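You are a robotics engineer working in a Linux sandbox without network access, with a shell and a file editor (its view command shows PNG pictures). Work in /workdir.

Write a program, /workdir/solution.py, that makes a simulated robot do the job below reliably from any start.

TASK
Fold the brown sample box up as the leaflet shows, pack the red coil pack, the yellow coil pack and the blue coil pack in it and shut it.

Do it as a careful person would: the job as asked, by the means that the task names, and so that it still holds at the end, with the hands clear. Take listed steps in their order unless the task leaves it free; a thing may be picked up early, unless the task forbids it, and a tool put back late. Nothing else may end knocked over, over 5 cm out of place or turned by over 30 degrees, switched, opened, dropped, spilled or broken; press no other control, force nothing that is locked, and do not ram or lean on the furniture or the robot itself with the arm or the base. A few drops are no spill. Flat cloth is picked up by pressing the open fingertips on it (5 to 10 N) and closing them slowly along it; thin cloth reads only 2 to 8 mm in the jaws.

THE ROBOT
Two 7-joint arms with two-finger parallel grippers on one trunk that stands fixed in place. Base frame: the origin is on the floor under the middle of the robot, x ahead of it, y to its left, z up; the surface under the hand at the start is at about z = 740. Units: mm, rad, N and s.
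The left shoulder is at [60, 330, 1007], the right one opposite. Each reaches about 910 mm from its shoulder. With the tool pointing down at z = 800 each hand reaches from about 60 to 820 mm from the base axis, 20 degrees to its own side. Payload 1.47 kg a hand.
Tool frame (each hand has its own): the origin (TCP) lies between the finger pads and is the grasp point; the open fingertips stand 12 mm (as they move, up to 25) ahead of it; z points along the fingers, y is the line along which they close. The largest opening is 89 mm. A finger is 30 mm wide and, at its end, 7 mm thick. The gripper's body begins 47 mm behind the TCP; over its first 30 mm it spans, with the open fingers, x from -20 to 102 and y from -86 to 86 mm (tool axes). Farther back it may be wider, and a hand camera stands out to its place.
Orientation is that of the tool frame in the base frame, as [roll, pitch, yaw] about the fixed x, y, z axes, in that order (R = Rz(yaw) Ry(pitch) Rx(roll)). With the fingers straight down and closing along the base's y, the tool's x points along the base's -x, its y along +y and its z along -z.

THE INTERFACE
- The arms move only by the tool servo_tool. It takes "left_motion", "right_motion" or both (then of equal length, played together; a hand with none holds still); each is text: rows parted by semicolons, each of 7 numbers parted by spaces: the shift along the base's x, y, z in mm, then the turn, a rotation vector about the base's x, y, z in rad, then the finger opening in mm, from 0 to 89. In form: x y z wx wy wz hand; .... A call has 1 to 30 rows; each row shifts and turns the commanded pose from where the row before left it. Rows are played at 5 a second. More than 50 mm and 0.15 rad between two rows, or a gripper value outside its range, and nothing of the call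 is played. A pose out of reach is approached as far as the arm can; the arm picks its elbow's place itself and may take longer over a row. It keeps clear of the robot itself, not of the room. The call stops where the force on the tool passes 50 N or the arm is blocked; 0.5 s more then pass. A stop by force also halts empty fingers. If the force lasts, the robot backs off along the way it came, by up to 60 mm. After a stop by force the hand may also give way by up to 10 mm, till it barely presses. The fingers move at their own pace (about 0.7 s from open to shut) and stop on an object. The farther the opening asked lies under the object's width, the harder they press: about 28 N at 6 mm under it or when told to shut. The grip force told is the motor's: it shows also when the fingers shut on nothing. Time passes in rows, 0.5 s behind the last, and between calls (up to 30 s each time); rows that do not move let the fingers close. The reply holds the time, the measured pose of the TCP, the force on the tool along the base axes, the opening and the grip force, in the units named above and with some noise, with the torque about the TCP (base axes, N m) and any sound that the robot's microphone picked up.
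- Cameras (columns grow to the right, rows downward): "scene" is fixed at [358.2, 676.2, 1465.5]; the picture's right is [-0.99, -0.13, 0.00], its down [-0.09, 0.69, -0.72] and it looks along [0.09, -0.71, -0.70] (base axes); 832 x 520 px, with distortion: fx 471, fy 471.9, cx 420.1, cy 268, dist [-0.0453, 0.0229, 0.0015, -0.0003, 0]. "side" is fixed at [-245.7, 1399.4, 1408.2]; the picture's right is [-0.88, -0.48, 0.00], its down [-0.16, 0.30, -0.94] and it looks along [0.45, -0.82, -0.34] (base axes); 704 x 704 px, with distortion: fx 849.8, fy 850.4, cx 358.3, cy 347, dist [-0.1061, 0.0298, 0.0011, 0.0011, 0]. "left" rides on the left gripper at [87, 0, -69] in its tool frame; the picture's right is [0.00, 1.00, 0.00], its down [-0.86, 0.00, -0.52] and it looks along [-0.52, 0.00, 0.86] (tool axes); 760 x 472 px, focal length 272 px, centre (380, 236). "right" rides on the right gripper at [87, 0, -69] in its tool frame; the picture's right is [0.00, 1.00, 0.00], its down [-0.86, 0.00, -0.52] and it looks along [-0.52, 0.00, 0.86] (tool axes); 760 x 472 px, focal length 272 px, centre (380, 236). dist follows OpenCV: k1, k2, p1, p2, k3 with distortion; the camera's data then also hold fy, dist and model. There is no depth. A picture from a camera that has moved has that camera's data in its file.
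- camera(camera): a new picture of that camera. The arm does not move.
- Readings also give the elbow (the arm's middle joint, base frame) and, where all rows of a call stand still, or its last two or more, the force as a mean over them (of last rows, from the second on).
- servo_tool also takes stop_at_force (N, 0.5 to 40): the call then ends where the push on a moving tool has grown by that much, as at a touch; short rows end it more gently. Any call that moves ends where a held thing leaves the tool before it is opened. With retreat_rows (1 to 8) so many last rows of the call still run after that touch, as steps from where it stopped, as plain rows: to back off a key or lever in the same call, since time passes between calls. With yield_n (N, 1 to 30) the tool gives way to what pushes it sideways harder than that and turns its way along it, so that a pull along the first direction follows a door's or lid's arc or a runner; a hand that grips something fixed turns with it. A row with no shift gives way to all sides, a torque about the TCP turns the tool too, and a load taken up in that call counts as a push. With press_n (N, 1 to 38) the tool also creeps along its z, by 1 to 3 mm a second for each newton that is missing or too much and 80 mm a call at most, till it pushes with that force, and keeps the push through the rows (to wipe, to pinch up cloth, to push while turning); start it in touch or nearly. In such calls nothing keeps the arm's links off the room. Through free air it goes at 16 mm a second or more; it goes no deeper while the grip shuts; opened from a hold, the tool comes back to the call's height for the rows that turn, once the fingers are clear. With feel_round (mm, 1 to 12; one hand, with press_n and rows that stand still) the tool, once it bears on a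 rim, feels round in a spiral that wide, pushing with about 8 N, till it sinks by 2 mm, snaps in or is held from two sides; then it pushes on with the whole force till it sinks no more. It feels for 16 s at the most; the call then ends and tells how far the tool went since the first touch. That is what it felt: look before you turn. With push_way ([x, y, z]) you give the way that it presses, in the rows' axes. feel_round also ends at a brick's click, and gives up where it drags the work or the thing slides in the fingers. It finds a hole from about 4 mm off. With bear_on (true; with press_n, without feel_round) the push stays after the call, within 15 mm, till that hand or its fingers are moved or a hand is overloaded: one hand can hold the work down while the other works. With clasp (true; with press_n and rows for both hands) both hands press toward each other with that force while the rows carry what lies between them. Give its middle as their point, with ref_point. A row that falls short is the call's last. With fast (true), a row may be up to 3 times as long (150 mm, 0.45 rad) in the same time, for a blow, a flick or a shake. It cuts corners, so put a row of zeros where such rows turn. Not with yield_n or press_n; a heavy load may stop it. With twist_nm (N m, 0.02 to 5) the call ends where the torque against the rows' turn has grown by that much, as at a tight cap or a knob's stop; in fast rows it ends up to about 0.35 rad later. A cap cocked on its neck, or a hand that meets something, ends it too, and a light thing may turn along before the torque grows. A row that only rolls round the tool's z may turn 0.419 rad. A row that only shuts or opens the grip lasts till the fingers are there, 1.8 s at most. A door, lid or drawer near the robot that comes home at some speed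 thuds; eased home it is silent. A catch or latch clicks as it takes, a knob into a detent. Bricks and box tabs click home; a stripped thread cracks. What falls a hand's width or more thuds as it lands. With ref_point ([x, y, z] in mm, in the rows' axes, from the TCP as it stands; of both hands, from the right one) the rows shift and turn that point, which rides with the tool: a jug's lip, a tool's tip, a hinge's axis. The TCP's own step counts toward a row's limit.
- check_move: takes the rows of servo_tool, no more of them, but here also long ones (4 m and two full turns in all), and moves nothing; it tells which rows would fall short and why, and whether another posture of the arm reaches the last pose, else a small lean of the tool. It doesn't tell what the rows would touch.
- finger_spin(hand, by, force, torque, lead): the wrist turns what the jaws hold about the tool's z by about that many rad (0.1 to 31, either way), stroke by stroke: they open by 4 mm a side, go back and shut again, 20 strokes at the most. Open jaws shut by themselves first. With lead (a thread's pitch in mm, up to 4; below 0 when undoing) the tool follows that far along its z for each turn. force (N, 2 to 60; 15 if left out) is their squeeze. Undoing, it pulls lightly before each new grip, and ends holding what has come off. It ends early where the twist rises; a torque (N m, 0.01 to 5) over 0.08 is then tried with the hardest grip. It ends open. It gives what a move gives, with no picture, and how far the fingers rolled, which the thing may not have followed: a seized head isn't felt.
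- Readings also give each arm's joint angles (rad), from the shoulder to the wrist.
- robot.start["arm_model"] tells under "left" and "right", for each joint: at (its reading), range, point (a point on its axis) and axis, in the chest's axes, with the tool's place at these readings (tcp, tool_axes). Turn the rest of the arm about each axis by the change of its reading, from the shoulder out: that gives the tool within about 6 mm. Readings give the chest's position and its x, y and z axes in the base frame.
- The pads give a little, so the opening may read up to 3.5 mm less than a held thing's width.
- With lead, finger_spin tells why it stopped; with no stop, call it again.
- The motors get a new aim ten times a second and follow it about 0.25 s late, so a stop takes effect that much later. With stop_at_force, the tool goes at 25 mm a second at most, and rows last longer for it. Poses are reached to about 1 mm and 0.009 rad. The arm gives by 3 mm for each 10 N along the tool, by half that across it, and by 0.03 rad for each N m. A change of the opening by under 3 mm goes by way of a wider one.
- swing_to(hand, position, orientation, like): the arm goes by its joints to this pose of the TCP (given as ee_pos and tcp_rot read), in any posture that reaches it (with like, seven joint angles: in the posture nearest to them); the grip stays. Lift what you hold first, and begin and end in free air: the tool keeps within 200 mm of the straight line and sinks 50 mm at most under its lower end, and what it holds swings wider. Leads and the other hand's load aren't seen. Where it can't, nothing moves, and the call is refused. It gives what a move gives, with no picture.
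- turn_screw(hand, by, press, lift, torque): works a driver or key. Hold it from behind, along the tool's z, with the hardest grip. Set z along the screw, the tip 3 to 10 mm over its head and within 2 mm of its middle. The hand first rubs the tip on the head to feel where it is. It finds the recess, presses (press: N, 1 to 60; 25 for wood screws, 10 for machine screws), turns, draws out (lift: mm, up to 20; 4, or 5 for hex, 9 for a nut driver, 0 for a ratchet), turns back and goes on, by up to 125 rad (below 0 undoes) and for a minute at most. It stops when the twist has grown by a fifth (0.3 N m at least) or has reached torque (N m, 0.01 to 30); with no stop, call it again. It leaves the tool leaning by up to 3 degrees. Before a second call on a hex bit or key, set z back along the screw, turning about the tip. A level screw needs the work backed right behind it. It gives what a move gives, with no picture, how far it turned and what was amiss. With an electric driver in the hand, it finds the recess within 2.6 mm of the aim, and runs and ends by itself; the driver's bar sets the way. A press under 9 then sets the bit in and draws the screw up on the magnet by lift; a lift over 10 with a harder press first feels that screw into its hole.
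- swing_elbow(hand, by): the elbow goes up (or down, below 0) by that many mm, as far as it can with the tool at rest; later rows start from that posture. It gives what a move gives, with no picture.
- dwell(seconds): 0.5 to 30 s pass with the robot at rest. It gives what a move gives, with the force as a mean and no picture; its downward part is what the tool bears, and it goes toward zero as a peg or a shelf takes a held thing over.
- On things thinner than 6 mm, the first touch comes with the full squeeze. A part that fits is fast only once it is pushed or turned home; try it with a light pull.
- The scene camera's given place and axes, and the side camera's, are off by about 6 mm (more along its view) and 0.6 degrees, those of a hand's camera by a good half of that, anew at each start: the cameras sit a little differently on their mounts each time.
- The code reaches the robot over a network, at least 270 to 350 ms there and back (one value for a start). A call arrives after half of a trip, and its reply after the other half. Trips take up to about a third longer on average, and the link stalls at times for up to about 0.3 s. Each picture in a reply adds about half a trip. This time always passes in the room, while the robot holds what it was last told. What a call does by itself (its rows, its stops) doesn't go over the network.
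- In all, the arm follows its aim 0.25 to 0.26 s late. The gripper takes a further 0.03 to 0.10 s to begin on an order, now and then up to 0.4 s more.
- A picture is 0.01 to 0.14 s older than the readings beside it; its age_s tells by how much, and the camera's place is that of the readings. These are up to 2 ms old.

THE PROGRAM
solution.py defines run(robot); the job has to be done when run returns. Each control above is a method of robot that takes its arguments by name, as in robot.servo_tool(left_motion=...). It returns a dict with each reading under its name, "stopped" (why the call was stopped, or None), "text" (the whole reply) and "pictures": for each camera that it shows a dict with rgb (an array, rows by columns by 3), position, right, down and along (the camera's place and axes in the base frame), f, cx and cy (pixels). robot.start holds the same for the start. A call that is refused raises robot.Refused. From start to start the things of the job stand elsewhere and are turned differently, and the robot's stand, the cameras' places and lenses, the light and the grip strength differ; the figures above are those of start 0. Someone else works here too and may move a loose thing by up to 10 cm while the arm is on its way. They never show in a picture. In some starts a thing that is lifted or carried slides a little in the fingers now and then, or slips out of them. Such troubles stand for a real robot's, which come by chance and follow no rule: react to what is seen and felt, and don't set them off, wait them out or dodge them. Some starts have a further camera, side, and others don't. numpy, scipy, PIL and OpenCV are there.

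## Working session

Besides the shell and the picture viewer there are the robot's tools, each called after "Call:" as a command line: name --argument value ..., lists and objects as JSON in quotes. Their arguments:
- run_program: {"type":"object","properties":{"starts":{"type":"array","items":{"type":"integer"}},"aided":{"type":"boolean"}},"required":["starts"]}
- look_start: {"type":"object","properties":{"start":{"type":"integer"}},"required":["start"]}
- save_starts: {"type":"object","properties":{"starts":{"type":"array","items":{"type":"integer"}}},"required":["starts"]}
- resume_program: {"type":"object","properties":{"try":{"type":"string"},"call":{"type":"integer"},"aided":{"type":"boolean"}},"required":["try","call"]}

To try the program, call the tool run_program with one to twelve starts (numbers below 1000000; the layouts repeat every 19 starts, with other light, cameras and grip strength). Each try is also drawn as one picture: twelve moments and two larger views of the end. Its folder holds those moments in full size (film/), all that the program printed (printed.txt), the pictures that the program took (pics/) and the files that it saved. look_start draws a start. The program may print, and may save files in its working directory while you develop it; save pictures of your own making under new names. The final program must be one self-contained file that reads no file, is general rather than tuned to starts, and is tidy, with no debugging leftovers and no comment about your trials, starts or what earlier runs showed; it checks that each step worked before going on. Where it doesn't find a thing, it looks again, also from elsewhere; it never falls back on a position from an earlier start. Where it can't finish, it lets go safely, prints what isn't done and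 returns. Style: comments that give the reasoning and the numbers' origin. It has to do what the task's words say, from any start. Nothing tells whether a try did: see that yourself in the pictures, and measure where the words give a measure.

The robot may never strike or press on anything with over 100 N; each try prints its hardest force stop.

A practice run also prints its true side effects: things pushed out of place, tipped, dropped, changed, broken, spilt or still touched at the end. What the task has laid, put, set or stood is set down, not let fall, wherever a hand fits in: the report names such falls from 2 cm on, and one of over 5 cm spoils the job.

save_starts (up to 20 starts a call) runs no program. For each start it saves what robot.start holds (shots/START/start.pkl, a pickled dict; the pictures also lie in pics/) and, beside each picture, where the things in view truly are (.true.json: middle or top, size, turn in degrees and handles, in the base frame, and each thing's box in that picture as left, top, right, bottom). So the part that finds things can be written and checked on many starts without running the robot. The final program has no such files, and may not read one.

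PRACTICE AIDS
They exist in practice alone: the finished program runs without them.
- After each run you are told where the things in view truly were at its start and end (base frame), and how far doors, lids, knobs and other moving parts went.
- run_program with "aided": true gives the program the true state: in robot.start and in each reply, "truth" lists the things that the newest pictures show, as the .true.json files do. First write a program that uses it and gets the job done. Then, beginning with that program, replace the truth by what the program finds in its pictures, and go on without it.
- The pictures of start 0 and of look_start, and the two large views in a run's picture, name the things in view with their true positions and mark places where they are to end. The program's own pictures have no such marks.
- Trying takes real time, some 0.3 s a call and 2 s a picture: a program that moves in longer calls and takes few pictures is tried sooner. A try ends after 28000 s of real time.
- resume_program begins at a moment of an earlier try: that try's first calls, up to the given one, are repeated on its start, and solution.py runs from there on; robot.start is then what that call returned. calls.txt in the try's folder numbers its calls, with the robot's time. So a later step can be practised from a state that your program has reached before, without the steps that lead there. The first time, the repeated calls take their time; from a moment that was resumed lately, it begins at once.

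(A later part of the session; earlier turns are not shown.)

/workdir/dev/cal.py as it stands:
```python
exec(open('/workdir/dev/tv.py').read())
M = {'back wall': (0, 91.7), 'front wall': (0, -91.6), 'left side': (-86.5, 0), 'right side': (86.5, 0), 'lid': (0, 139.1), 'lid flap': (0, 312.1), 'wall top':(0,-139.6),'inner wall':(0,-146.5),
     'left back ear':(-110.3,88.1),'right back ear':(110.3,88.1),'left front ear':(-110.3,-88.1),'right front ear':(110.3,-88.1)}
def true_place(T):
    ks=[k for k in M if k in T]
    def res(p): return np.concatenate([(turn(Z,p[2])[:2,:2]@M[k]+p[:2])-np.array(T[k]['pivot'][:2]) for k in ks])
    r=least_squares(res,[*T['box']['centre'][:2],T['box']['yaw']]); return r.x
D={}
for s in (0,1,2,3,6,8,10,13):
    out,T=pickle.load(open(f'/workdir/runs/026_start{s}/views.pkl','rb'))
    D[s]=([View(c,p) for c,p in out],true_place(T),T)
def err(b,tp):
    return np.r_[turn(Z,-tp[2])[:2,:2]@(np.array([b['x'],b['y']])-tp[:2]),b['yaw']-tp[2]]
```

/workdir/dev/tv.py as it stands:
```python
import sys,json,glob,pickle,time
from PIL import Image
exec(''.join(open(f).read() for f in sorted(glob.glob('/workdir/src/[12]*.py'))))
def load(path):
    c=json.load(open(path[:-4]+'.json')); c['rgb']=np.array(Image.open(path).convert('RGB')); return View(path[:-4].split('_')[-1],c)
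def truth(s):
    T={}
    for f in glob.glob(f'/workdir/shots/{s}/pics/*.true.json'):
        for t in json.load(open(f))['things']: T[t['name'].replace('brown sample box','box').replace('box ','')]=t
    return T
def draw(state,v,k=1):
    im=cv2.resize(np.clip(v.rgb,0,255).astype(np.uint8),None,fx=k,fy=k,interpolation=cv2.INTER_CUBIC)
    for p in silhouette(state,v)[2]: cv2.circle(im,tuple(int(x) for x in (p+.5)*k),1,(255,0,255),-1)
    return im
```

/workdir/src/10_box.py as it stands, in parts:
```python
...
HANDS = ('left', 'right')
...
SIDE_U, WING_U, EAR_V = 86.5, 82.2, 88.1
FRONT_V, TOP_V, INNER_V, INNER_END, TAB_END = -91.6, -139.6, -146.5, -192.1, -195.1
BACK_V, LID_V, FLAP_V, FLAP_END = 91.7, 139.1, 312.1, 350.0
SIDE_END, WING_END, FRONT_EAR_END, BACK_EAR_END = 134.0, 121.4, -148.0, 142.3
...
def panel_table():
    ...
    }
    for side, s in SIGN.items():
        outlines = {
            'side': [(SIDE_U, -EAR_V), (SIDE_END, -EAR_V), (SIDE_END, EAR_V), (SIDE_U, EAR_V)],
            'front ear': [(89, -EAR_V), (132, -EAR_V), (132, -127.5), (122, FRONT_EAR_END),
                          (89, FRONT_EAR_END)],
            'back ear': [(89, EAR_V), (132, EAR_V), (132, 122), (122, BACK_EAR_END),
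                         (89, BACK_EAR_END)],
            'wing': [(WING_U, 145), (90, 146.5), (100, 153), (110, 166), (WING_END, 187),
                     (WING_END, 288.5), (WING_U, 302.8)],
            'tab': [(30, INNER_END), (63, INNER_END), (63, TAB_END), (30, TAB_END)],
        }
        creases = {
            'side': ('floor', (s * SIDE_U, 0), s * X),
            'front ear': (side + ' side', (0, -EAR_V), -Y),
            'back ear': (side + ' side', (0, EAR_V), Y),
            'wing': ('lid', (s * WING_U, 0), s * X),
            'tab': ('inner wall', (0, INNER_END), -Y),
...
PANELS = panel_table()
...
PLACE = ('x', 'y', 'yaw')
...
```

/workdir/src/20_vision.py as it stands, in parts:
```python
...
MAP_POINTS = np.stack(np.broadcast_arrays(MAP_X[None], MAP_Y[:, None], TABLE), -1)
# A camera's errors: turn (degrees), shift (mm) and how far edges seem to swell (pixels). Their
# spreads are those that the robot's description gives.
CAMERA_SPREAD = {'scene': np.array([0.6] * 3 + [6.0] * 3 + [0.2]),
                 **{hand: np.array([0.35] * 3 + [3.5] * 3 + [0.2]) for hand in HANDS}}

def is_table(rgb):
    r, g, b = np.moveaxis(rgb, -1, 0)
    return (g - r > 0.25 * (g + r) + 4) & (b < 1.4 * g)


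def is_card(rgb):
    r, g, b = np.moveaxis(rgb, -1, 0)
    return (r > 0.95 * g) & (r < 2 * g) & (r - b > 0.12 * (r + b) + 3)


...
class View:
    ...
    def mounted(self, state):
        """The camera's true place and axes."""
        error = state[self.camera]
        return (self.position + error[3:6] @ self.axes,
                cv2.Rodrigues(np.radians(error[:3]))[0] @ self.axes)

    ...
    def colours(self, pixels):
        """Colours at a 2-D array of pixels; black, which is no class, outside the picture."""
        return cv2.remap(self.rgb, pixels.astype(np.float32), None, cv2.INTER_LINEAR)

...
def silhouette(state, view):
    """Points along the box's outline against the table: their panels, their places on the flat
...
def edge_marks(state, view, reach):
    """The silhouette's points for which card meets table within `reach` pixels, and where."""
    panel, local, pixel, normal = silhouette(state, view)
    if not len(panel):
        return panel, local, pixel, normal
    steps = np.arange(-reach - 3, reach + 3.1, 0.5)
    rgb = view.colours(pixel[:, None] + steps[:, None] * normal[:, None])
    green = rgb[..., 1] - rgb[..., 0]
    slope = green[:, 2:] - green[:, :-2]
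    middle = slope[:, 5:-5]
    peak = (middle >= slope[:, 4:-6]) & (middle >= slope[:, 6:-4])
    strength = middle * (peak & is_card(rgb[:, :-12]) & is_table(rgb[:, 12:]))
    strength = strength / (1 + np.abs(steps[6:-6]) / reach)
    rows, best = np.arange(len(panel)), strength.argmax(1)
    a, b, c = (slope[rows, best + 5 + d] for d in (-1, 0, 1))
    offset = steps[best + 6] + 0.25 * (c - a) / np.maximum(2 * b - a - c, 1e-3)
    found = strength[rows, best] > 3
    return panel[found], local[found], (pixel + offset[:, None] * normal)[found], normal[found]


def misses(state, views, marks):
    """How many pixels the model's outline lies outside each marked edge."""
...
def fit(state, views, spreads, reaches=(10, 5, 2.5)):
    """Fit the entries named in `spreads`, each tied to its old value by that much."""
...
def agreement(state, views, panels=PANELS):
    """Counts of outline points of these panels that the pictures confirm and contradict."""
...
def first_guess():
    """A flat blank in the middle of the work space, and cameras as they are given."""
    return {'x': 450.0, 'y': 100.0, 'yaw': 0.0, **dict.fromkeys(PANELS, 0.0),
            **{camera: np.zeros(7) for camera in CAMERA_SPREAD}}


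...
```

```bash
cd /workdir; cat > /tmp/a.py <<'E'
import sys,re
src=open('/workdir/src/10_box.py').read()+open('/workdir/src/20_vision.py').read()
g=sys.argv[1]
src=src.replace("green = rgb[..., 1] - rgb[..., 0]","lin = 255*(rgb/255)**%s; green = lin[..., 1] - lin[..., 0]"%g).replace("+ [0.2])","+ [0.6])")
src=src.replace("(90, 146.5), (100, 153), (110, 166), (WING_END, 187),\n                     (WING_END, 288.5), (WING_U, 302.8)","(90, 148), (100, 155), (110, 167.5), (WING_END, 188),\n                     (WING_END, 289), (WING_U, 303.3)").replace("312.1, 350.0","312.1, 350.6")
c=open('/workdir/dev/cal.py').read().replace("exec(open('/workdir/dev/tv.py').read())","")
import pickle
exec(src); exec(c)
np.set_printoptions(precision=2,suppress=True,linewidth=200)
import collections
acc=collections.defaultdict(list);E=[]
for s,(views,tp,T) in D.items():
    b={**first_guess(),**dict(zip(PLACE,tp))}
    o=''
    for name,vs in (('7',views[:6]+views[-1:]),('13',views)):
        f=fit(b,vs,{'x':20,'y':20,'yaw':5,**CAMERA_SPREAD},(16,8,4,2.5,2.5))
        o+='%s %s sw %.2f %.2f %.2f | '%(name,err(f,tp),f['left'][6],f['right'][6],f['scene'][6])
        if name=='7':
            # single-view estimates with this calibration
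            es=[]
            for v in views[:-1]:
                if agreement(f,[v])[0]>150: es.append(err(fit(f,[v],{'x':10,'y':10,'yaw':3},(5,2.5)),tp))
            es=np.array(es); o+='single sd %s | '%es.std(0)
    print(s,o)
    g=f
    for v in views[:-1]:
        mk=edge_marks(g,v,2.5)
        if not len(mk[0]): continue
        panel,local,pixel,normal=mk
        m=misses(g,[v],[mk])
        for k,l,mm in zip(panel,local,m):
            nm=list(PANELS)[k]; ol=np.array(PANELS[nm][3],float); best=None
            for i in range(len(ol)):
                p,q=ol[i],ol[(i+1)%len(ol)]; t=np.clip((l[:2]-p)@(q-p)/((q-p)@(q-p)),0,1); d=np.linalg.norm(p+t*(q-p)-l[:2])
                if best is None or d<best[0]: best=(d,i)
            acc[(nm.replace('left ','').replace('right ',''),best[1])].append(mm)
print('; '.join('%s%d %.2f'%(*k,-np.median(acc[k])) for k in sorted(acc) if len(acc[k])>100))
E
(python3 /tmp/a.py 1 > /tmp/o1 &  python3 /tmp/a.py 2.2 > /tmp/o2; wait); cat /tmp/o1 /tmp/o2; nproc
```

```text
0 7 [0.06 0.81 0.16] sw 0.63 1.40 0.40 | single sd [0.24 0.33 0.04] | 13 [0.47 0.4  0.18] sw 1.26 1.06 0.41 | 
1 7 [-0.49  0.49  0.09] sw 0.74 0.70 0.23 | single sd [0.36 0.43 0.04] | 13 [-0.51  0.46  0.06] sw 0.78 0.58 0.23 | 
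2 7 [1.44 0.84 0.16] sw 1.07 0.70 0.13 | single sd [0.15 0.3  0.04] | 13 [1.51 0.7  0.2 ] sw 1.24 0.53 0.13 | 
3 7 [-0.84  0.62 -0.16] sw 1.26 1.05 0.38 | single sd [0.18 0.32 0.07] | 13 [-0.97  0.41 -0.13] sw 1.48 1.03 0.37 | 
6 7 [1.03 1.29 0.15] sw 1.01 1.41 0.38 | single sd [0.17 0.21 0.06] | 13 [1.37 0.52 0.18] sw 1.56 0.57 0.39 | 
8 7 [0.43 1.19 0.13] sw 0.83 1.75 0.20 | single sd [0.11 0.23 0.02] | 13 [0.56 0.46 0.05] sw 1.29 1.27 0.20 | 
10 7 [0.43 1.6  0.17] sw 1.06 0.99 0.42 | single sd [0.19 0.97 0.04] | 13 [0.33 1.27 0.12] sw 1.26 0.77 0.43 | 
13 7 [-1.45  0.39 -0.2 ] sw 1.01 1.50 0.27 | single sd [0.21 0.28 0.04] | 13 [-1.47  0.09 -0.21] sw 1.13 1.11 0.25 | 
back ear1 -0.08; back ear2 0.00; back ear3 -0.20; flap0 0.28; flap1 0.27; flap2 0.11; front ear1 -0.04; front ear2 0.36; front ear3 0.12; inner wall0 0.02; inner wall1 0.38; inner wall2 -0.00; lid0 -0.17; lid1 -0.20; lid2 -0.13; side1 -0.11; tab2 0.27; wing1 0.09; wing2 -0.21; wing3 -0.35; wing4 -0.12; wing5 0.44
0 7 [0.15 0.71 0.18] sw -0.42 0.40 -0.62 | single sd [0.25 0.39 0.03] | 13 [0.51 0.41 0.18] sw 0.23 0.02 -0.61 | 
1 7 [-0.49  0.49  0.08] sw -0.43 -0.26 -0.78 | single sd [0.37 0.4  0.04] | 13 [-0.51  0.45  0.07] sw -0.45 -0.38 -0.78 | 
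2 7 [1.43 0.82 0.16] sw -0.05 -0.32 -0.78 | single sd [0.16 0.29 0.04] | 13 [1.51 0.7  0.2 ] sw 0.11 -0.44 -0.78 | 
3 7 [-0.75  0.61 -0.14] sw 0.17 0.00 -0.50 | single sd [0.08 0.26 0.05] | 13 [-0.93  0.41 -0.11] sw 0.42 -0.07 -0.50 | 
6 7 [1.09 1.18 0.16] sw 0.10 0.56 -0.25 | single sd [0.16 0.22 0.06] | 13 [1.36 0.65 0.18] sw 0.52 -0.33 -0.24 | 
8 7 [0.46 0.97 0.13] sw -0.17 0.81 -0.88 | single sd [0.14 0.18 0.02] | 13 [0.61 0.41 0.04] sw 0.29 0.11 -0.87 | 
10 7 [0.29 1.47 0.13] sw -0.08 -0.14 -0.53 | single sd [0.23 0.86 0.06] | 13 [0.4  1.22 0.12] sw 0.17 -0.33 -0.53 | 
13 7 [-1.43  0.41 -0.21] sw -0.16 0.39 -0.75 | single sd [0.18 0.23 0.04] | 13 [-1.43  0.12 -0.23] sw 0.06 -0.01 -0.75 | 
back ear1 -0.09; back ear2 -0.03; back ear3 -0.20; flap0 0.27; flap1 0.26; flap2 0.14; front ear1 -0.02; front ear2 0.38; front ear3 0.13; inner wall0 0.04; inner wall1 0.35; inner wall2 0.01; lid1 -0.36; lid2 -0.18; side1 -0.11; tab2 0.29; wing0 -0.64; wing1 0.05; wing2 -0.26; wing3 -0.43; wing4 -0.14; wing5 0.46
2
```

```bash
cd /workdir; cat > dev/ov.py <<'E'
# python3 dev/ov.py RUN n[:k] ... : overlay of the state saved at call n on its last k pictures -> pics/m.png
exec(open('/workdir/dev/tv.py').read())
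run=glob.glob('/workdir/runs/'+sys.argv[1]+'*')[0]
calls=[int(l.split()[0]) for l in open(run+'/calls.txt') if l.split()[-1]=='camera']
pics=[p for p in sorted(glob.glob(run+'/pics/*.png'),key=lambda p:int(p.split('/')[-1].split('_')[0])) if not p.split('/')[-1].startswith('000')]
print(len(calls),len(pics))
ims=[]
for a in sys.argv[2:]:
    n,k=(map(int,(a+':1').split(':')[:2]))
    st=pickle.load(open(run+'/box_%03d.pkl'%n,'rb'))
    for c,p in [(c,p) for c,p in zip(calls,pics) if c<=n][-k:]:
        v=load(p); im=np.clip(v.rgb,0,255).astype(np.uint8).copy()
        _,_,pixel,normal=silhouette(st,v)
        if len(pixel):
            rgb=v.colours(pixel[:,None]+np.array([[-2.5],[2.5]])*normal[:,None]); card,table=is_card(rgb),is_table(rgb)
            for q,good,bad in zip(pixel,card[:,0]&table[:,1],table[:,0]|card[:,1]):
                cv2.circle(im,tuple(int(x+.5) for x in q),1,(255,0,0) if bad else (255,255,0) if good else (255,0,255),-1)
        cv2.putText(im,'%d %s %s'%(c,v.camera,agreement(st,[v])),(5,20),0,0.6,(255,255,255),2)
        ims.append(cv2.resize(im,(760,472)))
if len(ims)%2 and len(ims)>1: ims.append(ims[0]*0)
Image.fromarray(np.vstack([np.hstack(ims[i:i+2]) for i in range(0,len(ims),2)])).save('/workdir/pics/m.png')
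E
python3 dev/ov.py 025_start10 139 175 193:2
```

```text
87 87
```

View /workdir/pics/m.png

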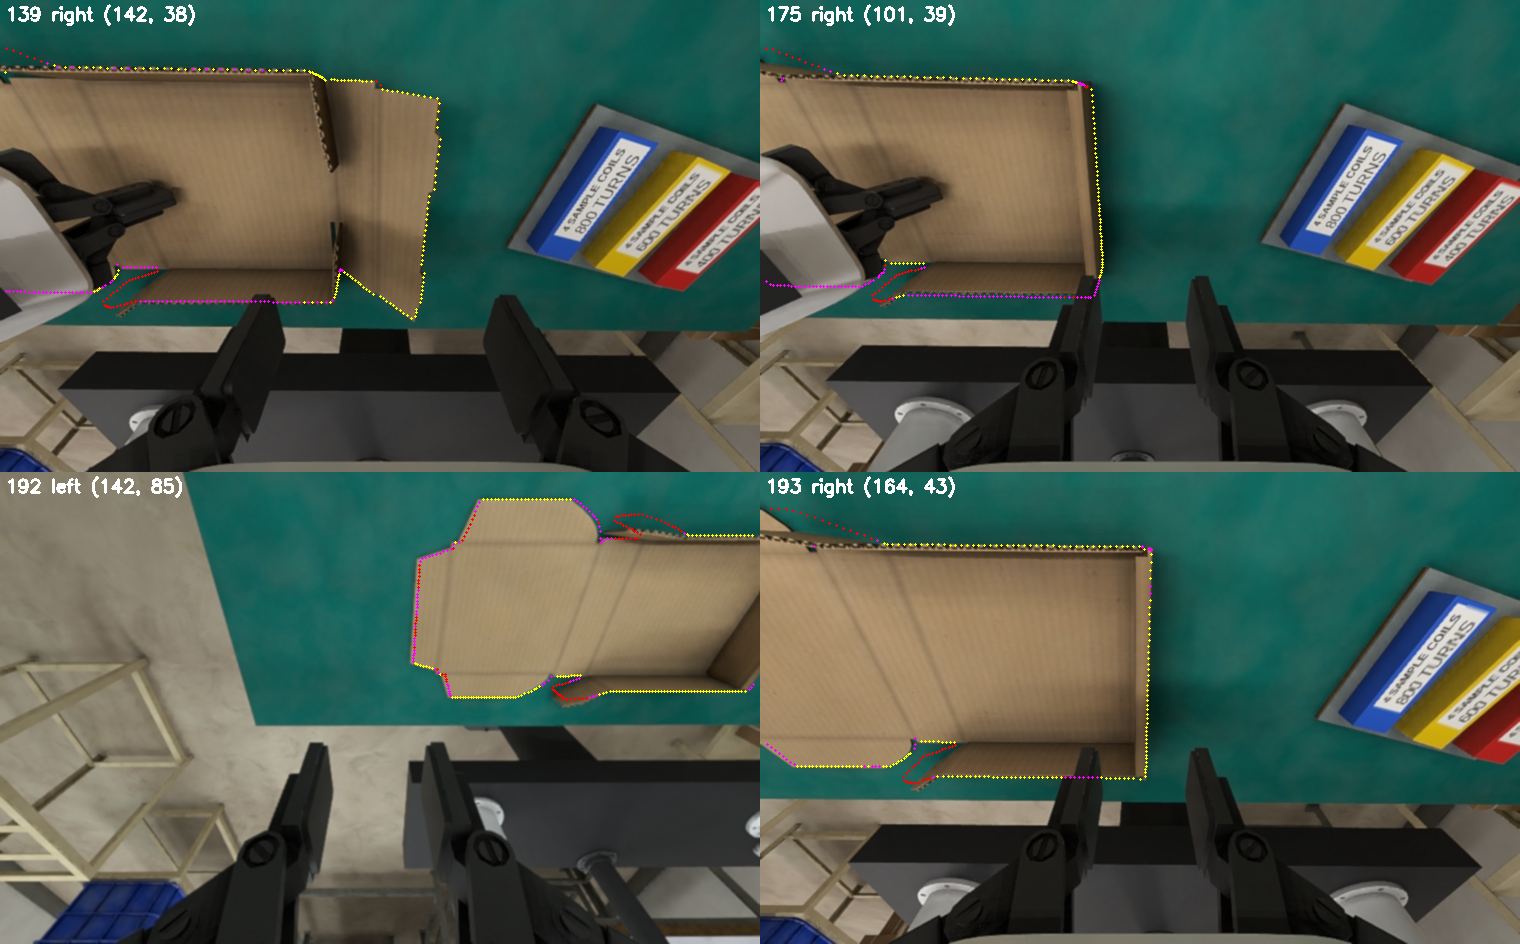

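```bash
cd /workdir; python3 - <<'E'
import re
p='src/10_box.py'; s=open(p).read()
s=s.replace("(90, 146.5), (100, 153), (110, 166), (WING_END, 187),\n                     (WING_END, 288.5), (WING_U, 302.8)","(90, 148), (100, 155), (110, 168), (WING_END, 188),\n                     (WING_END, 289), (WING_U, 303.5)").replace("312.1, 350.0","312.1, 350.6")
open(p,'w').write(s)
p='src/20_vision.py'; s=open(p).read()
s=s.replace("+ [0.2])","+ [0.7])")
open(p,'w').write(s)
E
cat > /tmp/a.py <<'E'
exec(open('/workdir/dev/cal.py').read())
np.set_printoptions(precision=2,suppress=True,linewidth=200)
for s,(views,tp,T) in D.items():
    b={**first_guess(),**dict(zip(PLACE,tp))}
    o=''
    for h in HANDS:
        vs=[v for v in views if v.camera==h]
        f=fit(b,vs,{'x':20,'y':20,'yaw':5,h:CAMERA_SPREAD[h]},(16,8,4,2.5,2.5))
        m=misses(f,vs,[edge_marks(f,v,2.5) for v in vs])
        o+='%s %s %.2f n%d %s | '%(h[0],np.r_[f['x']-tp[0],f['y']-tp[1],f['yaw']-tp[2]],np.median(abs(m)),len(m),f[h])
    print(s,o)
E
python3 /tmp/a.py
```

```text
0 l [-1.05  1.15 -0.17] 0.17 n1389 [ 0.03  0.16 -0.02  3.05 -0.32 -1.13  0.69] | r [ 0.82 -0.79 -0.  ] 0.16 n1339 [ 0.12 -0.19 -0.26 -0.33  3.57  4.71  0.81] | 
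1 l [-1.74  0.88 -0.31] 0.23 n1130 [-0.07  0.25 -0.33  3.42  3.27  5.86  0.67] | r [-0.35  0.42  0.18] 0.16 n1174 [-0.13 -0.22 -0.1   2.04  0.8  -0.95  0.45] | 
2 l [0.53 1.46 0.02] 0.22 n1234 [ 0.01 -0.45 -0.16 -0.05  0.33 -4.35  0.93] | r [1.52 0.65 0.03] 0.19 n1280 [ 0.41  0.48  0.    0.8   1.46 -0.01  0.43] | 
3 l [-0.33  1.29 -0.01] 0.18 n851 [ 0.32  0.   -0.   -3.64 -0.65  0.09  0.69] | r [-0.82 -0.61 -0.2 ] 0.17 n1107 [-0.04 -0.05 -0.27 -1.05  0.79 -1.62  0.88] | 
6 l [1.16 1.21 0.14] 0.19 n1353 [-0.22  0.    0.09  0.29 -1.07  6.22  0.91] | r [ 1.5  -0.79  0.1 ] 0.20 n1380 [-0.26 -0.03 -0.06  0.71 -1.26  1.69  0.47] | 
8 l [-0.03  1.13 -0.07] 0.18 n1276 [-0.16  0.33 -0.58  1.03 -1.32  1.68  0.81] | r [ 0.57 -0.69  0.  ] 0.21 n1287 [ 0.04  0.14 -0.14 -0.72  0.03 -0.64  1.13] | 
10 l [-1.87  0.64 -0.22] 0.19 n1226 [ 0.39 -0.1  -0.35  1.76 -1.11  6.52  1.04] | r [ 0.21 -1.13 -0.12] 0.22 n1260 [-0.17 -0.11 -0.03 -1.78 -3.05 -2.07  0.46] | 
13 l [-1.01  1.17 -0.14] 0.22 n1297 [-0.03 -0.11  0.41 -1.14  0.69  5.73  0.92] | r [-1.69 -0.11 -0.06] 0.16 n1338 [-0.14 -0.4  -0.24 -2.45 -0.81  0.07  0.89] | 
```

```bash
cd /workdir; python3 - <<'E'
p='src/20_vision.py'; s=open(p).read()
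old=s[s.index("# A camera's errors"):s.index("def is_table")]
new='''# A camera's errors: turn (degrees) and shift (mm) on its mount, with the spreads that the robot's
# description gives; how far edges seem to swell (pixels); and its arm's offset in x and y (mm).
CAMERA_SPREAD = {'scene': np.array([0.6] * 3 + [6.0] * 3 + [0.7, 0.1, 0.1]),
                 **{hand: np.array([0.35] * 3 + [3.5] * 3 + [0.7, 1.0, 1.0]) for hand in HANDS}}


'''
s=s.replace(old,new)
s=s.replace("return (self.position + error[3:6] @ self.axes,","return (self.position + error[3:6] @ self.axes + (*error[7:], 0),")
s=s.replace("np.zeros(7) for camera","np.zeros(9) for camera")
open(p,'w').write(s)
E
cat > /tmp/a.py <<'E'
exec(open('/workdir/dev/cal.py').read())
np.set_printoptions(precision=2,suppress=True,linewidth=200)
for s,(views,tp,T) in D.items():
    b={**first_guess(),**dict(zip(PLACE,tp))}
    for idx in ([0,1,2,3,4,5,12],[0,1,2,3,6,7,10,11,12],range(13)):
        vs=[views[i] for i in idx]
        t=time.time()
        f=fit(b,vs,{'x':20,'y':20,'yaw':5,**CAMERA_SPREAD},(16,8,4,2.5,2.5)); t=time.time()-t
        es=np.array([err(fit(f,[v],{'x':10,'y':10,'yaw':3},(5,2.5)),np.array([f[k] for k in PLACE])) for v in views[:-1] if agreement(f,[v])[0]>100])
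        print(s,len(vs),err(f,tp),f['left'][6:],f['right'][6:],'max single',abs(es).max(0),'%.1fs'%t, [agreement(f,[v])[1] for v in vs])
E
python3 /tmp/a.py
```

```text
0 7 [0.23 0.15 0.1 ] [ 0.53  0.32 -0.98] [ 0.62 -0.32  1.21] max single [0.42 1.09 0.04] 1.3s [1, 5, 2, 2, 1, 0, 4]
0 9 [0.35 0.36 0.07] [ 0.85  0.3  -0.82] [ 0.8  -0.33  1.05] max single [0.59 0.71 0.04] 1.7s [1, 5, 3, 2, 4, 2, 0, 2, 5]
0 13 [ 0.12  0.31 -0.04] [ 0.69  0.68 -0.88] [ 0.81 -0.7   1.09] max single [0.22 0.81 0.05] 2.4s [1, 5, 3, 2, 3, 0, 3, 2, 2, 1, 0, 2, 4]
1 7 [-0.52  0.49  0.05] [ 0.58  0.15 -0.26] [ 0.37 -0.1   0.47] max single [0.68 0.91 0.08] 1.2s [1, 4, 5, 7, 3, 1, 11]
1 9 [-0.62  0.67 -0.  ] [ 0.71  0.04 -0.17] [0.45 0.   0.38] max single [0.53 0.79 0.08] 1.6s [1, 3, 5, 8, 9, 17, 0, 2, 14]
1 13 [-0.63  0.63  0.06] [ 0.57  0.03 -0.19] [0.51 0.02 0.41] max single [0.47 0.74 0.06] 2.2s [1, 3, 5, 9, 5, 1, 9, 17, 2, 12, 0, 2, 11]
2 7 [1.41 0.71 0.14] [ 0.95  0.07 -0.42] [ 0.38 -0.09  0.49] max single [0.71 0.54 0.09] 1.6s [26, 3, 20, 5, 24, 1, 30]
2 9 [1.5  0.81 0.16] [ 1.16  0.16 -0.28] [ 0.41 -0.18  0.36] max single [0.43 0.31 0.05] 1.8s [27, 3, 22, 5, 22, 1, 0, 7, 30]
2 13 [1.28 0.79 0.04] [ 0.93  0.45 -0.39] [ 0.42 -0.48  0.44] max single [0.44 0.44 0.07] 2.8s [26, 3, 21, 5, 24, 0, 20, 1, 19, 2, 0, 7, 30]
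3 7 [-0.6   0.75 -0.12] [ 0.57 -0.24 -0.92] [0.6  0.2  1.11] max single [0.63 0.76 0.12] 1.3s [27, 11, 51, 13, 35, 1, 64]
3 9 [-0.44  0.69 -0.09] [ 0.82 -0.15 -0.64] [0.87 0.11 0.84] max single [0.48 0.64 0.08] 2.0s [31, 10, 53, 18, 50, 8, 24, 25, 64]
3 13 [-0.62  0.82 -0.16] [ 0.67  0.01 -0.71] [ 0.89 -0.06  0.92] max single [0.29 0.4  0.08] 3.4s [27, 10, 52, 14, 43, 1, 49, 8, 42, 3, 21, 25, 64]
6 7 [1.26 0.35 0.13] [ 0.9   0.08 -1.24] [ 0.37 -0.18  1.18] max single [0.39 1.15 0.08] 2.2s [1, 4, 2, 2, 6, 1, 0]
6 9 [1.29 0.48 0.19] [ 1.05 -0.05 -0.92] [ 0.34 -0.06  0.86] max single [0.26 0.74 0.07] 2.8s [2, 5, 2, 2, 3, 2, 2, 3, 0]
6 13 [1.14 0.46 0.11] [ 0.91  0.18 -1.02] [ 0.47 -0.28  0.95] max single [0.21 0.66 0.08] 3.0s [2, 5, 2, 2, 6, 1, 2, 1, 2, 1, 2, 3, 0]
8 7 [0.48 0.43 0.18] [ 0.74 -0.3  -1.07] [0.83 0.39 1.21] max single [0.69 1.44 0.1 ] 1.5s [0, 6, 0, 1, 1, 0, 1]
8 9 [0.57 0.61 0.14] [ 0.86 -0.25 -0.91] [0.97 0.32 1.05] max single [0.4  0.95 0.07] 2.4s [0, 6, 0, 1, 1, 4, 1, 3, 1]
8 13 [ 0.35  0.38 -0.01] [ 0.81  0.22 -0.89] [ 1.14 -0.16  0.99] max single [0.24 0.68 0.07] 3.1s [0, 6, 0, 1, 1, 0, 1, 4, 0, 1, 1, 3, 1]
10 7 [-0.43  0.44  0.07] [ 0.93  0.26 -1.34] [ 0.23 -0.13  1.36] max single [0.58 0.71 0.1 ] 2.3s [1, 2, 1, 1, 2, 2, 14]
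10 9 [-0.92 -0.13 -0.26] [ 1.12  1.3  -0.95] [ 0.5  -1.23  1.02] max single [0.53 0.52 0.09] 2.9s [1, 1, 1, 1, 2, 1, 0, 2, 13]
10 13 [-0.59  0.18 -0.13] [ 1.07  0.91 -0.98] [ 0.46 -0.83  1.04] max single [0.31 0.49 0.1 ] 3.8s [1, 2, 1, 1, 2, 1, 2, 1, 0, 0, 0, 1, 13]
13 7 [-1.43 -0.14 -0.25] [ 0.87  0.08 -0.92] [ 0.68 -0.15  0.75] max single [0.64 0.99 0.08] 2.0s [0, 5, 0, 2, 3, 0, 5]
13 9 [-1.21  0.19 -0.07] [ 1.09 -0.62 -0.72] [0.85 0.56 0.53] max single [0.41 0.57 0.06] 2.6s [0, 4, 0, 2, 1, 2, 0, 3, 5]
13 13 [-1.31  0.16 -0.08] [ 0.91 -0.48 -0.76] [0.89 0.43 0.57] max single [0.19 0.68 0.05] 3.8s [0, 4, 0, 2, 3, 0, 1, 3, 1, 1, 0, 4, 5]
```

```bash
cd /workdir; grep -n "drag_blank\|FAILED\|LOOK" runs/025_start0/log.txt | head -42 | cut -c1-190; grep -h "drag_blank" runs/025_start1*/log.txt | cut -c1-150
```

```text
6:LOOK 13 t32 lr (402.0 13.3 -6.9) (307, 3) err u0.9 v1.5 yaw0.1  | 
7:  14 t36 drag_blank:879 l(-1.2,370.8,36.4) F(0.3,0.2,-0.4) o0 r(-45.4,-217.5,35.6) F(0.7,0.5,1.3) o0 |  
8:  15 t38 drag_blank:879 l(0.5,371.3,35.2) F(0.4,0.0,0.4) o0 r(-46.2,-216.9,34.8) F(0.3,-0.1,0.4) o0 |  
9:  16 t39 drag_blank:879 l(0.3,372.1,34.3) F(0.6,-1.2,0.4) o0 r(-46.0,-216.4,34.9) F(0.2,1.1,0.6) o0 |  
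10:  17 t42 drag_blank:880 l(-0.2,371.9,0.5) F(-0.5,-0.3,0.3) o0 r(-46.1,-216.3,1.4) F(0.2,-0.1,1.1) o0 |  
11:  18 t44 drag_blank:885 l(-0.0,367.1,0.3) F(-0.4,2.9,2.5) o0 r(-46.0,-210.7,0.8) F(0.6,-0.9,-0.4) o0 |  
12:  19 t45 drag_blank:885 l(-0.0,367.1,0.3) F(-0.5,2.3,1.6) o0 r(-46.0,-210.7,0.8) F(-0.1,-1.6,0.4) o0 |  
13:  20 t47 drag_blank:885 l(0.2,366.8,0.3) F(-0.9,4.1,1.3) o0 r(-46.4,-210.9,0.8) F(0.2,-2.1,1.1) o0 |  
14:  21 t49 drag_blank:885 l(0.2,366.8,0.3) F(-0.6,4.7,1.4) o0 r(-46.5,-210.9,0.8) F(-0.2,-5.0,1.7) o0 |  
15:  22 t52 drag_blank:893 l(-22.7,420.1,0.1) F(-1.1,1.7,1.9) o0 r(-40.3,-158.8,0.1) F(-0.3,-0.8,0.2) o0 |  ! stopped in row 12 (right hand): the force on the tool passed its limit at 50 N (
16:FAILED the hand ran against something
22:LOOK 29 t69 lr (405.4 68.3 -5.0) (299, 1) err u0.5 v1.5 yaw0.0  | 
24:LOOK 32 t73 lr (405.5 68.3 -4.9) (305, 2) err u0.7 v1.5 yaw0.1  | 
25:  33 t77 drag_blank:879 l(-0.1,372.1,33.4) F(0.5,0.4,-1.0) o0 r(-46.0,-217.0,33.9) F(0.8,0.4,0.9) o0 |  
26:  34 t78 drag_blank:879 l(0.4,371.3,35.5) F(-0.5,-0.3,-0.1) o0 r(-46.0,-216.9,35.1) F(0.3,0.0,0.1) o0 |  
27:  35 t80 drag_blank:879 l(-0.8,371.8,35.6) F(-0.6,0.8,-0.1) o0 r(-46.0,-215.8,35.0) F(-0.1,-0.0,0.4) o0 |  
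28:  36 t82 drag_blank:880 l(-1.3,371.0,0.2) F(0.7,0.2,0.1) o0 r(-46.5,-216.3,0.7) F(0.1,-0.1,-0.4) o0 |  
29:  37 t84 drag_blank:885 l(-1.0,366.2,1.1) F(0.5,2.4,-1.3) o0 r(-46.3,-211.4,0.2) F(-0.8,-2.4,-0.1) o0 |  
30:  38 t86 drag_blank:885 l(-0.9,366.4,0.8) F(0.9,4.7,0.5) o0 r(-46.4,-211.2,0.1) F(-0.2,-4.7,2.3) o0 |  
31:  39 t88 drag_blank:893 l(-20.3,409.7,0.2) F(0.8,-0.1,0.1) o0 r(-39.6,-169.1,0.4) F(-0.5,-0.0,0.6) o0 |  ! stopped in row 8 (right hand): the force on the tool passed its limit at 50 N (t
32:FAILED the hand ran against something
38:LOOK 46 t106 lr (408.4 112.1 -3.2) (305, 1) err u0.4 v1.3 yaw-0.2  | 
40:LOOK 49 t110 lr (408.5 112.4 -3.2) (294, 3) err u0.5 v1.8 yaw-0.2  | 
41:  50 t114 drag_blank:879 l(-0.4,371.0,34.5) F(0.3,0.2,-0.2) o0 r(-0.2,-214.1,34.9) F(0.7,-0.7,-1.0) o0 |  
42:  51 t115 drag_blank:879 l(0.4,371.6,34.6) F(0.4,0.5,0.1) o0 r(-0.0,-214.1,35.0) F(-0.3,-0.0,-0.3) o0 |  
43:  52 t116 drag_blank:879 l(0.5,372.4,35.6) F(-0.1,-0.6,0.1) o0 r(-0.1,-212.8,34.7) F(-0.1,0.9,-0.2) o0 |  
44:  53 t119 drag_blank:880 l(-0.2,371.6,1.3) F(0.3,0.4,0.1) o0 r(0.3,-212.3,0.2) F(0.6,0.2,-0.1) o0 |  
45:  54 t121 drag_blank:885 l(-0.1,367.1,1.1) F(-0.4,2.8,1.7) o0 r(-0.0,-207.6,-0.1) F(0.4,-3.4,0.8) o0 |  
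46:  55 t123 drag_blank:885 l(0.1,367.0,1.3) F(-0.3,4.4,1.8) o0 r(-0.1,-207.5,-0.1) F(1.1,-5.0,0.8) o0 |  
47:  56 t126 drag_blank:893 l(-23.0,404.6,1.0) F(-0.8,4.6,0.6) o0 r(9.5,-169.2,0.0) F(-0.7,-7.1,5.2) o0 |  
48:  57 t128 drag_blank:896 l(-0.2,372.1,2.2) F(-0.6,0.1,-0.6) o0 r(0.2,-212.1,1.4) F(0.5,0.4,0.1) o0 |  
49:  58 t130 drag_blank:897 l(1.0,370.8,149.2) F(0.1,0.8,0.4) o0 r(0.5,-213.1,148.9) F(-0.1,-0.2,-1.0) o0 |  
50:LOOK 60 t130 lr (408.4 152.9 -0.4) (431, 2) err u0.6 v1.4 yaw0.6  | 
53:LOOK 64 t138 rl (408.8 151.7 -0.4) (427, 14) err u1.0 v0.4 yaw0.6  | 
59:LOOK 70 t150 r (409.4 151.9 -0.4) (235, 3) err u1.0 v0.5 yaw0.6 rs=-0.9 | 
70:LOOK 81 t170 r (408.5 150.9 -1.0) (229, 5) err u1.2 v0.6 yaw-0.0 rs=19.3 | rs=20
79:LOOK 90 t197 r (408.8 151.0 -1.1) (210, 2) err u1.1 v0.3 yaw-0.1 rs=81.1 rfe=-12.7 rbe=-20.0 | rbe=-12 rfe=-12 rs=81
81:LOOK 92 t200 r (408.9 151.1 -1.1) (211, 2) err u1.2 v0.3 yaw-0.1 ls=0.8 | rbe=-12 rfe=-12 rs=81
91:LOOK 102 t220 r (415.2 151.9 0.6) (233, 27) err u1.6 v0.4 yaw0.6 ls=20.8 | ls=20 rbe=-12 rfe=-12 rs=81
101:LOOK 112 t247 r (415.4 152.1 0.7) (209, 2) err u1.5 v0.5 yaw0.7 ls=88.1 lfe=-37.8 lbe=-20.0 | lbe=-37 lfe=-37 ls=86 rbe=-12 rfe=-12 rs=81
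109:LOOK 120 t266 r (415.4 151.9 0.7) (182, 2) err u1.5 v0.3 yaw0.7 rs=86.3 rfe=86.5 | lbe=-37 lfe=-37 ls=86 rbe=-12 rfe=85 rs=86
116:LOOK 127 t282 r (415.5 152.0 0.8) (169, 2) err u1.1 v0.5 yaw0.8 ls=93.4 lfe=89.7 | lbe=-37 lfe=86 ls=92 rbe=-12 rfe=85 rs=86
  15 t40 drag_blank:879 l(47.3,370.1,33.5) F(0.2,1.2,0.6) o0 r(1.6,-213.8,32.8) F(-0.4,-0.3,-0.1) o0 |  
  16 t41 drag_blank:879 l(44.9,371.6,34.5) F(-0.3,-0.6,0.2) o0 r(-0.3,-213.4,35.1) F(0.2,-0.0,-0.1) o0 |  
  17 t43 drag_blank:879 l(44.9,371.7,35.6) F(0.6,0.1,-0.7) o0 r(-0.4,-214.3,35.1) F(0.1,-0.0,0.5) o0 |  
  18 t45 drag_blank:880 l(44.1,371.4,0.8) F(-0.1,0.7,-0.1) o0 r(-2.3,-213.9,0.1) F(-0.5,-0.2,-0.3) o0 |  
  19 t47 drag_blank:885 l(44.3,366.0,1.2) F(-1.4,3.3,0.4) o0 r(-2.4,-208.6,1.4) F(-1.7,-3.1,-0.5) o0 |  
  20 t49 drag_blank:885 l(44.3,366.0,1.2) F(-0.3,3.3,0.8) o0 r(-2.1,-208.7,1.1) F(-0.5,-3.2,0.2) o0 |  
  21 t50 drag_blank:885 l(44.4,365.6,1.3) F(-0.2,3.4,1.7) o0 r(-2.1,-209.1,1.1) F(-0.4,-2.8,1.2) o0 |  
  22 t52 drag_blank:885 l(44.5,365.5,1.3) F(1.3,5.1,0.7) o0 r(-2.1,-209.1,1.1) F(-1.4,-4.5,0.4) o0 |  
  23 t58 drag_blank:893 l(187.7,409.6,2.1) F(1.9,3.5,0.1) o0 r(-131.7,-70.6,0.2) F(-1.9,-4.4,2.2) o0 |  
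  24 t60 drag_blank:896 l(44.4,372.0,3.3) F(-0.4,-0.3,0.1) o0 r(-1.3,-214.3,1.5) F(0.3,-1.0,0.7) o0 |  
  25 t62 drag_blank:897 l(43.7,369.7,152.4) F(0.0,-0.4,-0.5) o0 r(-1.1,-215.5,148.4) F(0.4,-0.5,0.1) o0 |  
  15 t40 drag_blank:879 l(2.2,371.8,37.0) F(0.0,-0.4,0.5) o0 r(-0.8,-212.4,33.7) F(0.4,-0.7,0.0) o0 |  
  16 t41 drag_blank:879 l(-0.4,371.6,34.9) F(-0.2,-0.1,0.4) o0 r(0.3,-213.2,34.7) F(0.4,0.2,0.0) o0 |  
  17 t43 drag_blank:879 l(-0.4,370.3,34.6) F(-0.1,0.4,0.0) o0 r(0.3,-213.2,35.9) F(0.1,-0.6,0.9) o0 |  
  18 t45 drag_blank:880 l(-1.8,371.4,0.1) F(-1.5,0.3,3.5) o0 r(2.8,-214.0,1.4) F(-1.2,0.3,-0.3) o0 |  
  19 t47 drag_blank:885 l(-1.5,366.4,0.1) F(-0.1,3.1,2.7) o0 r(2.0,-208.4,1.9) F(0.9,-2.5,0.7) o0 |  
  20 t49 drag_blank:885 l(-1.4,366.4,0.1) F(-1.2,3.4,2.1) o0 r(1.6,-208.4,2.0) F(0.3,-3.5,0.2) o0 |  
  21 t50 drag_blank:885 l(-1.2,366.3,0.1) F(-1.4,5.9,2.9) o0 r(1.5,-208.5,2.0) F(0.0,-3.7,1.0) o0 |  
  22 t54 drag_blank:893 l(0.3,334.9,0.2) F(1.3,5.5,1.8) o0 r(-130.5,-224.9,2.6) F(-1.1,-3.7,-0.4) o0 |  
  23 t56 drag_blank:896 l(-1.6,371.0,1.3) F(0.7,0.1,-0.5) o0 r(2.6,-213.6,4.2) F(0.2,-0.6,0.4) o0 |  
  24 t58 drag_blank:897 l(-1.9,373.3,147.6) F(1.0,-0.3,0.1) o0 r(-1.2,-212.2,149.7) F(0.0,0.1,-0.3) o0 |  
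```

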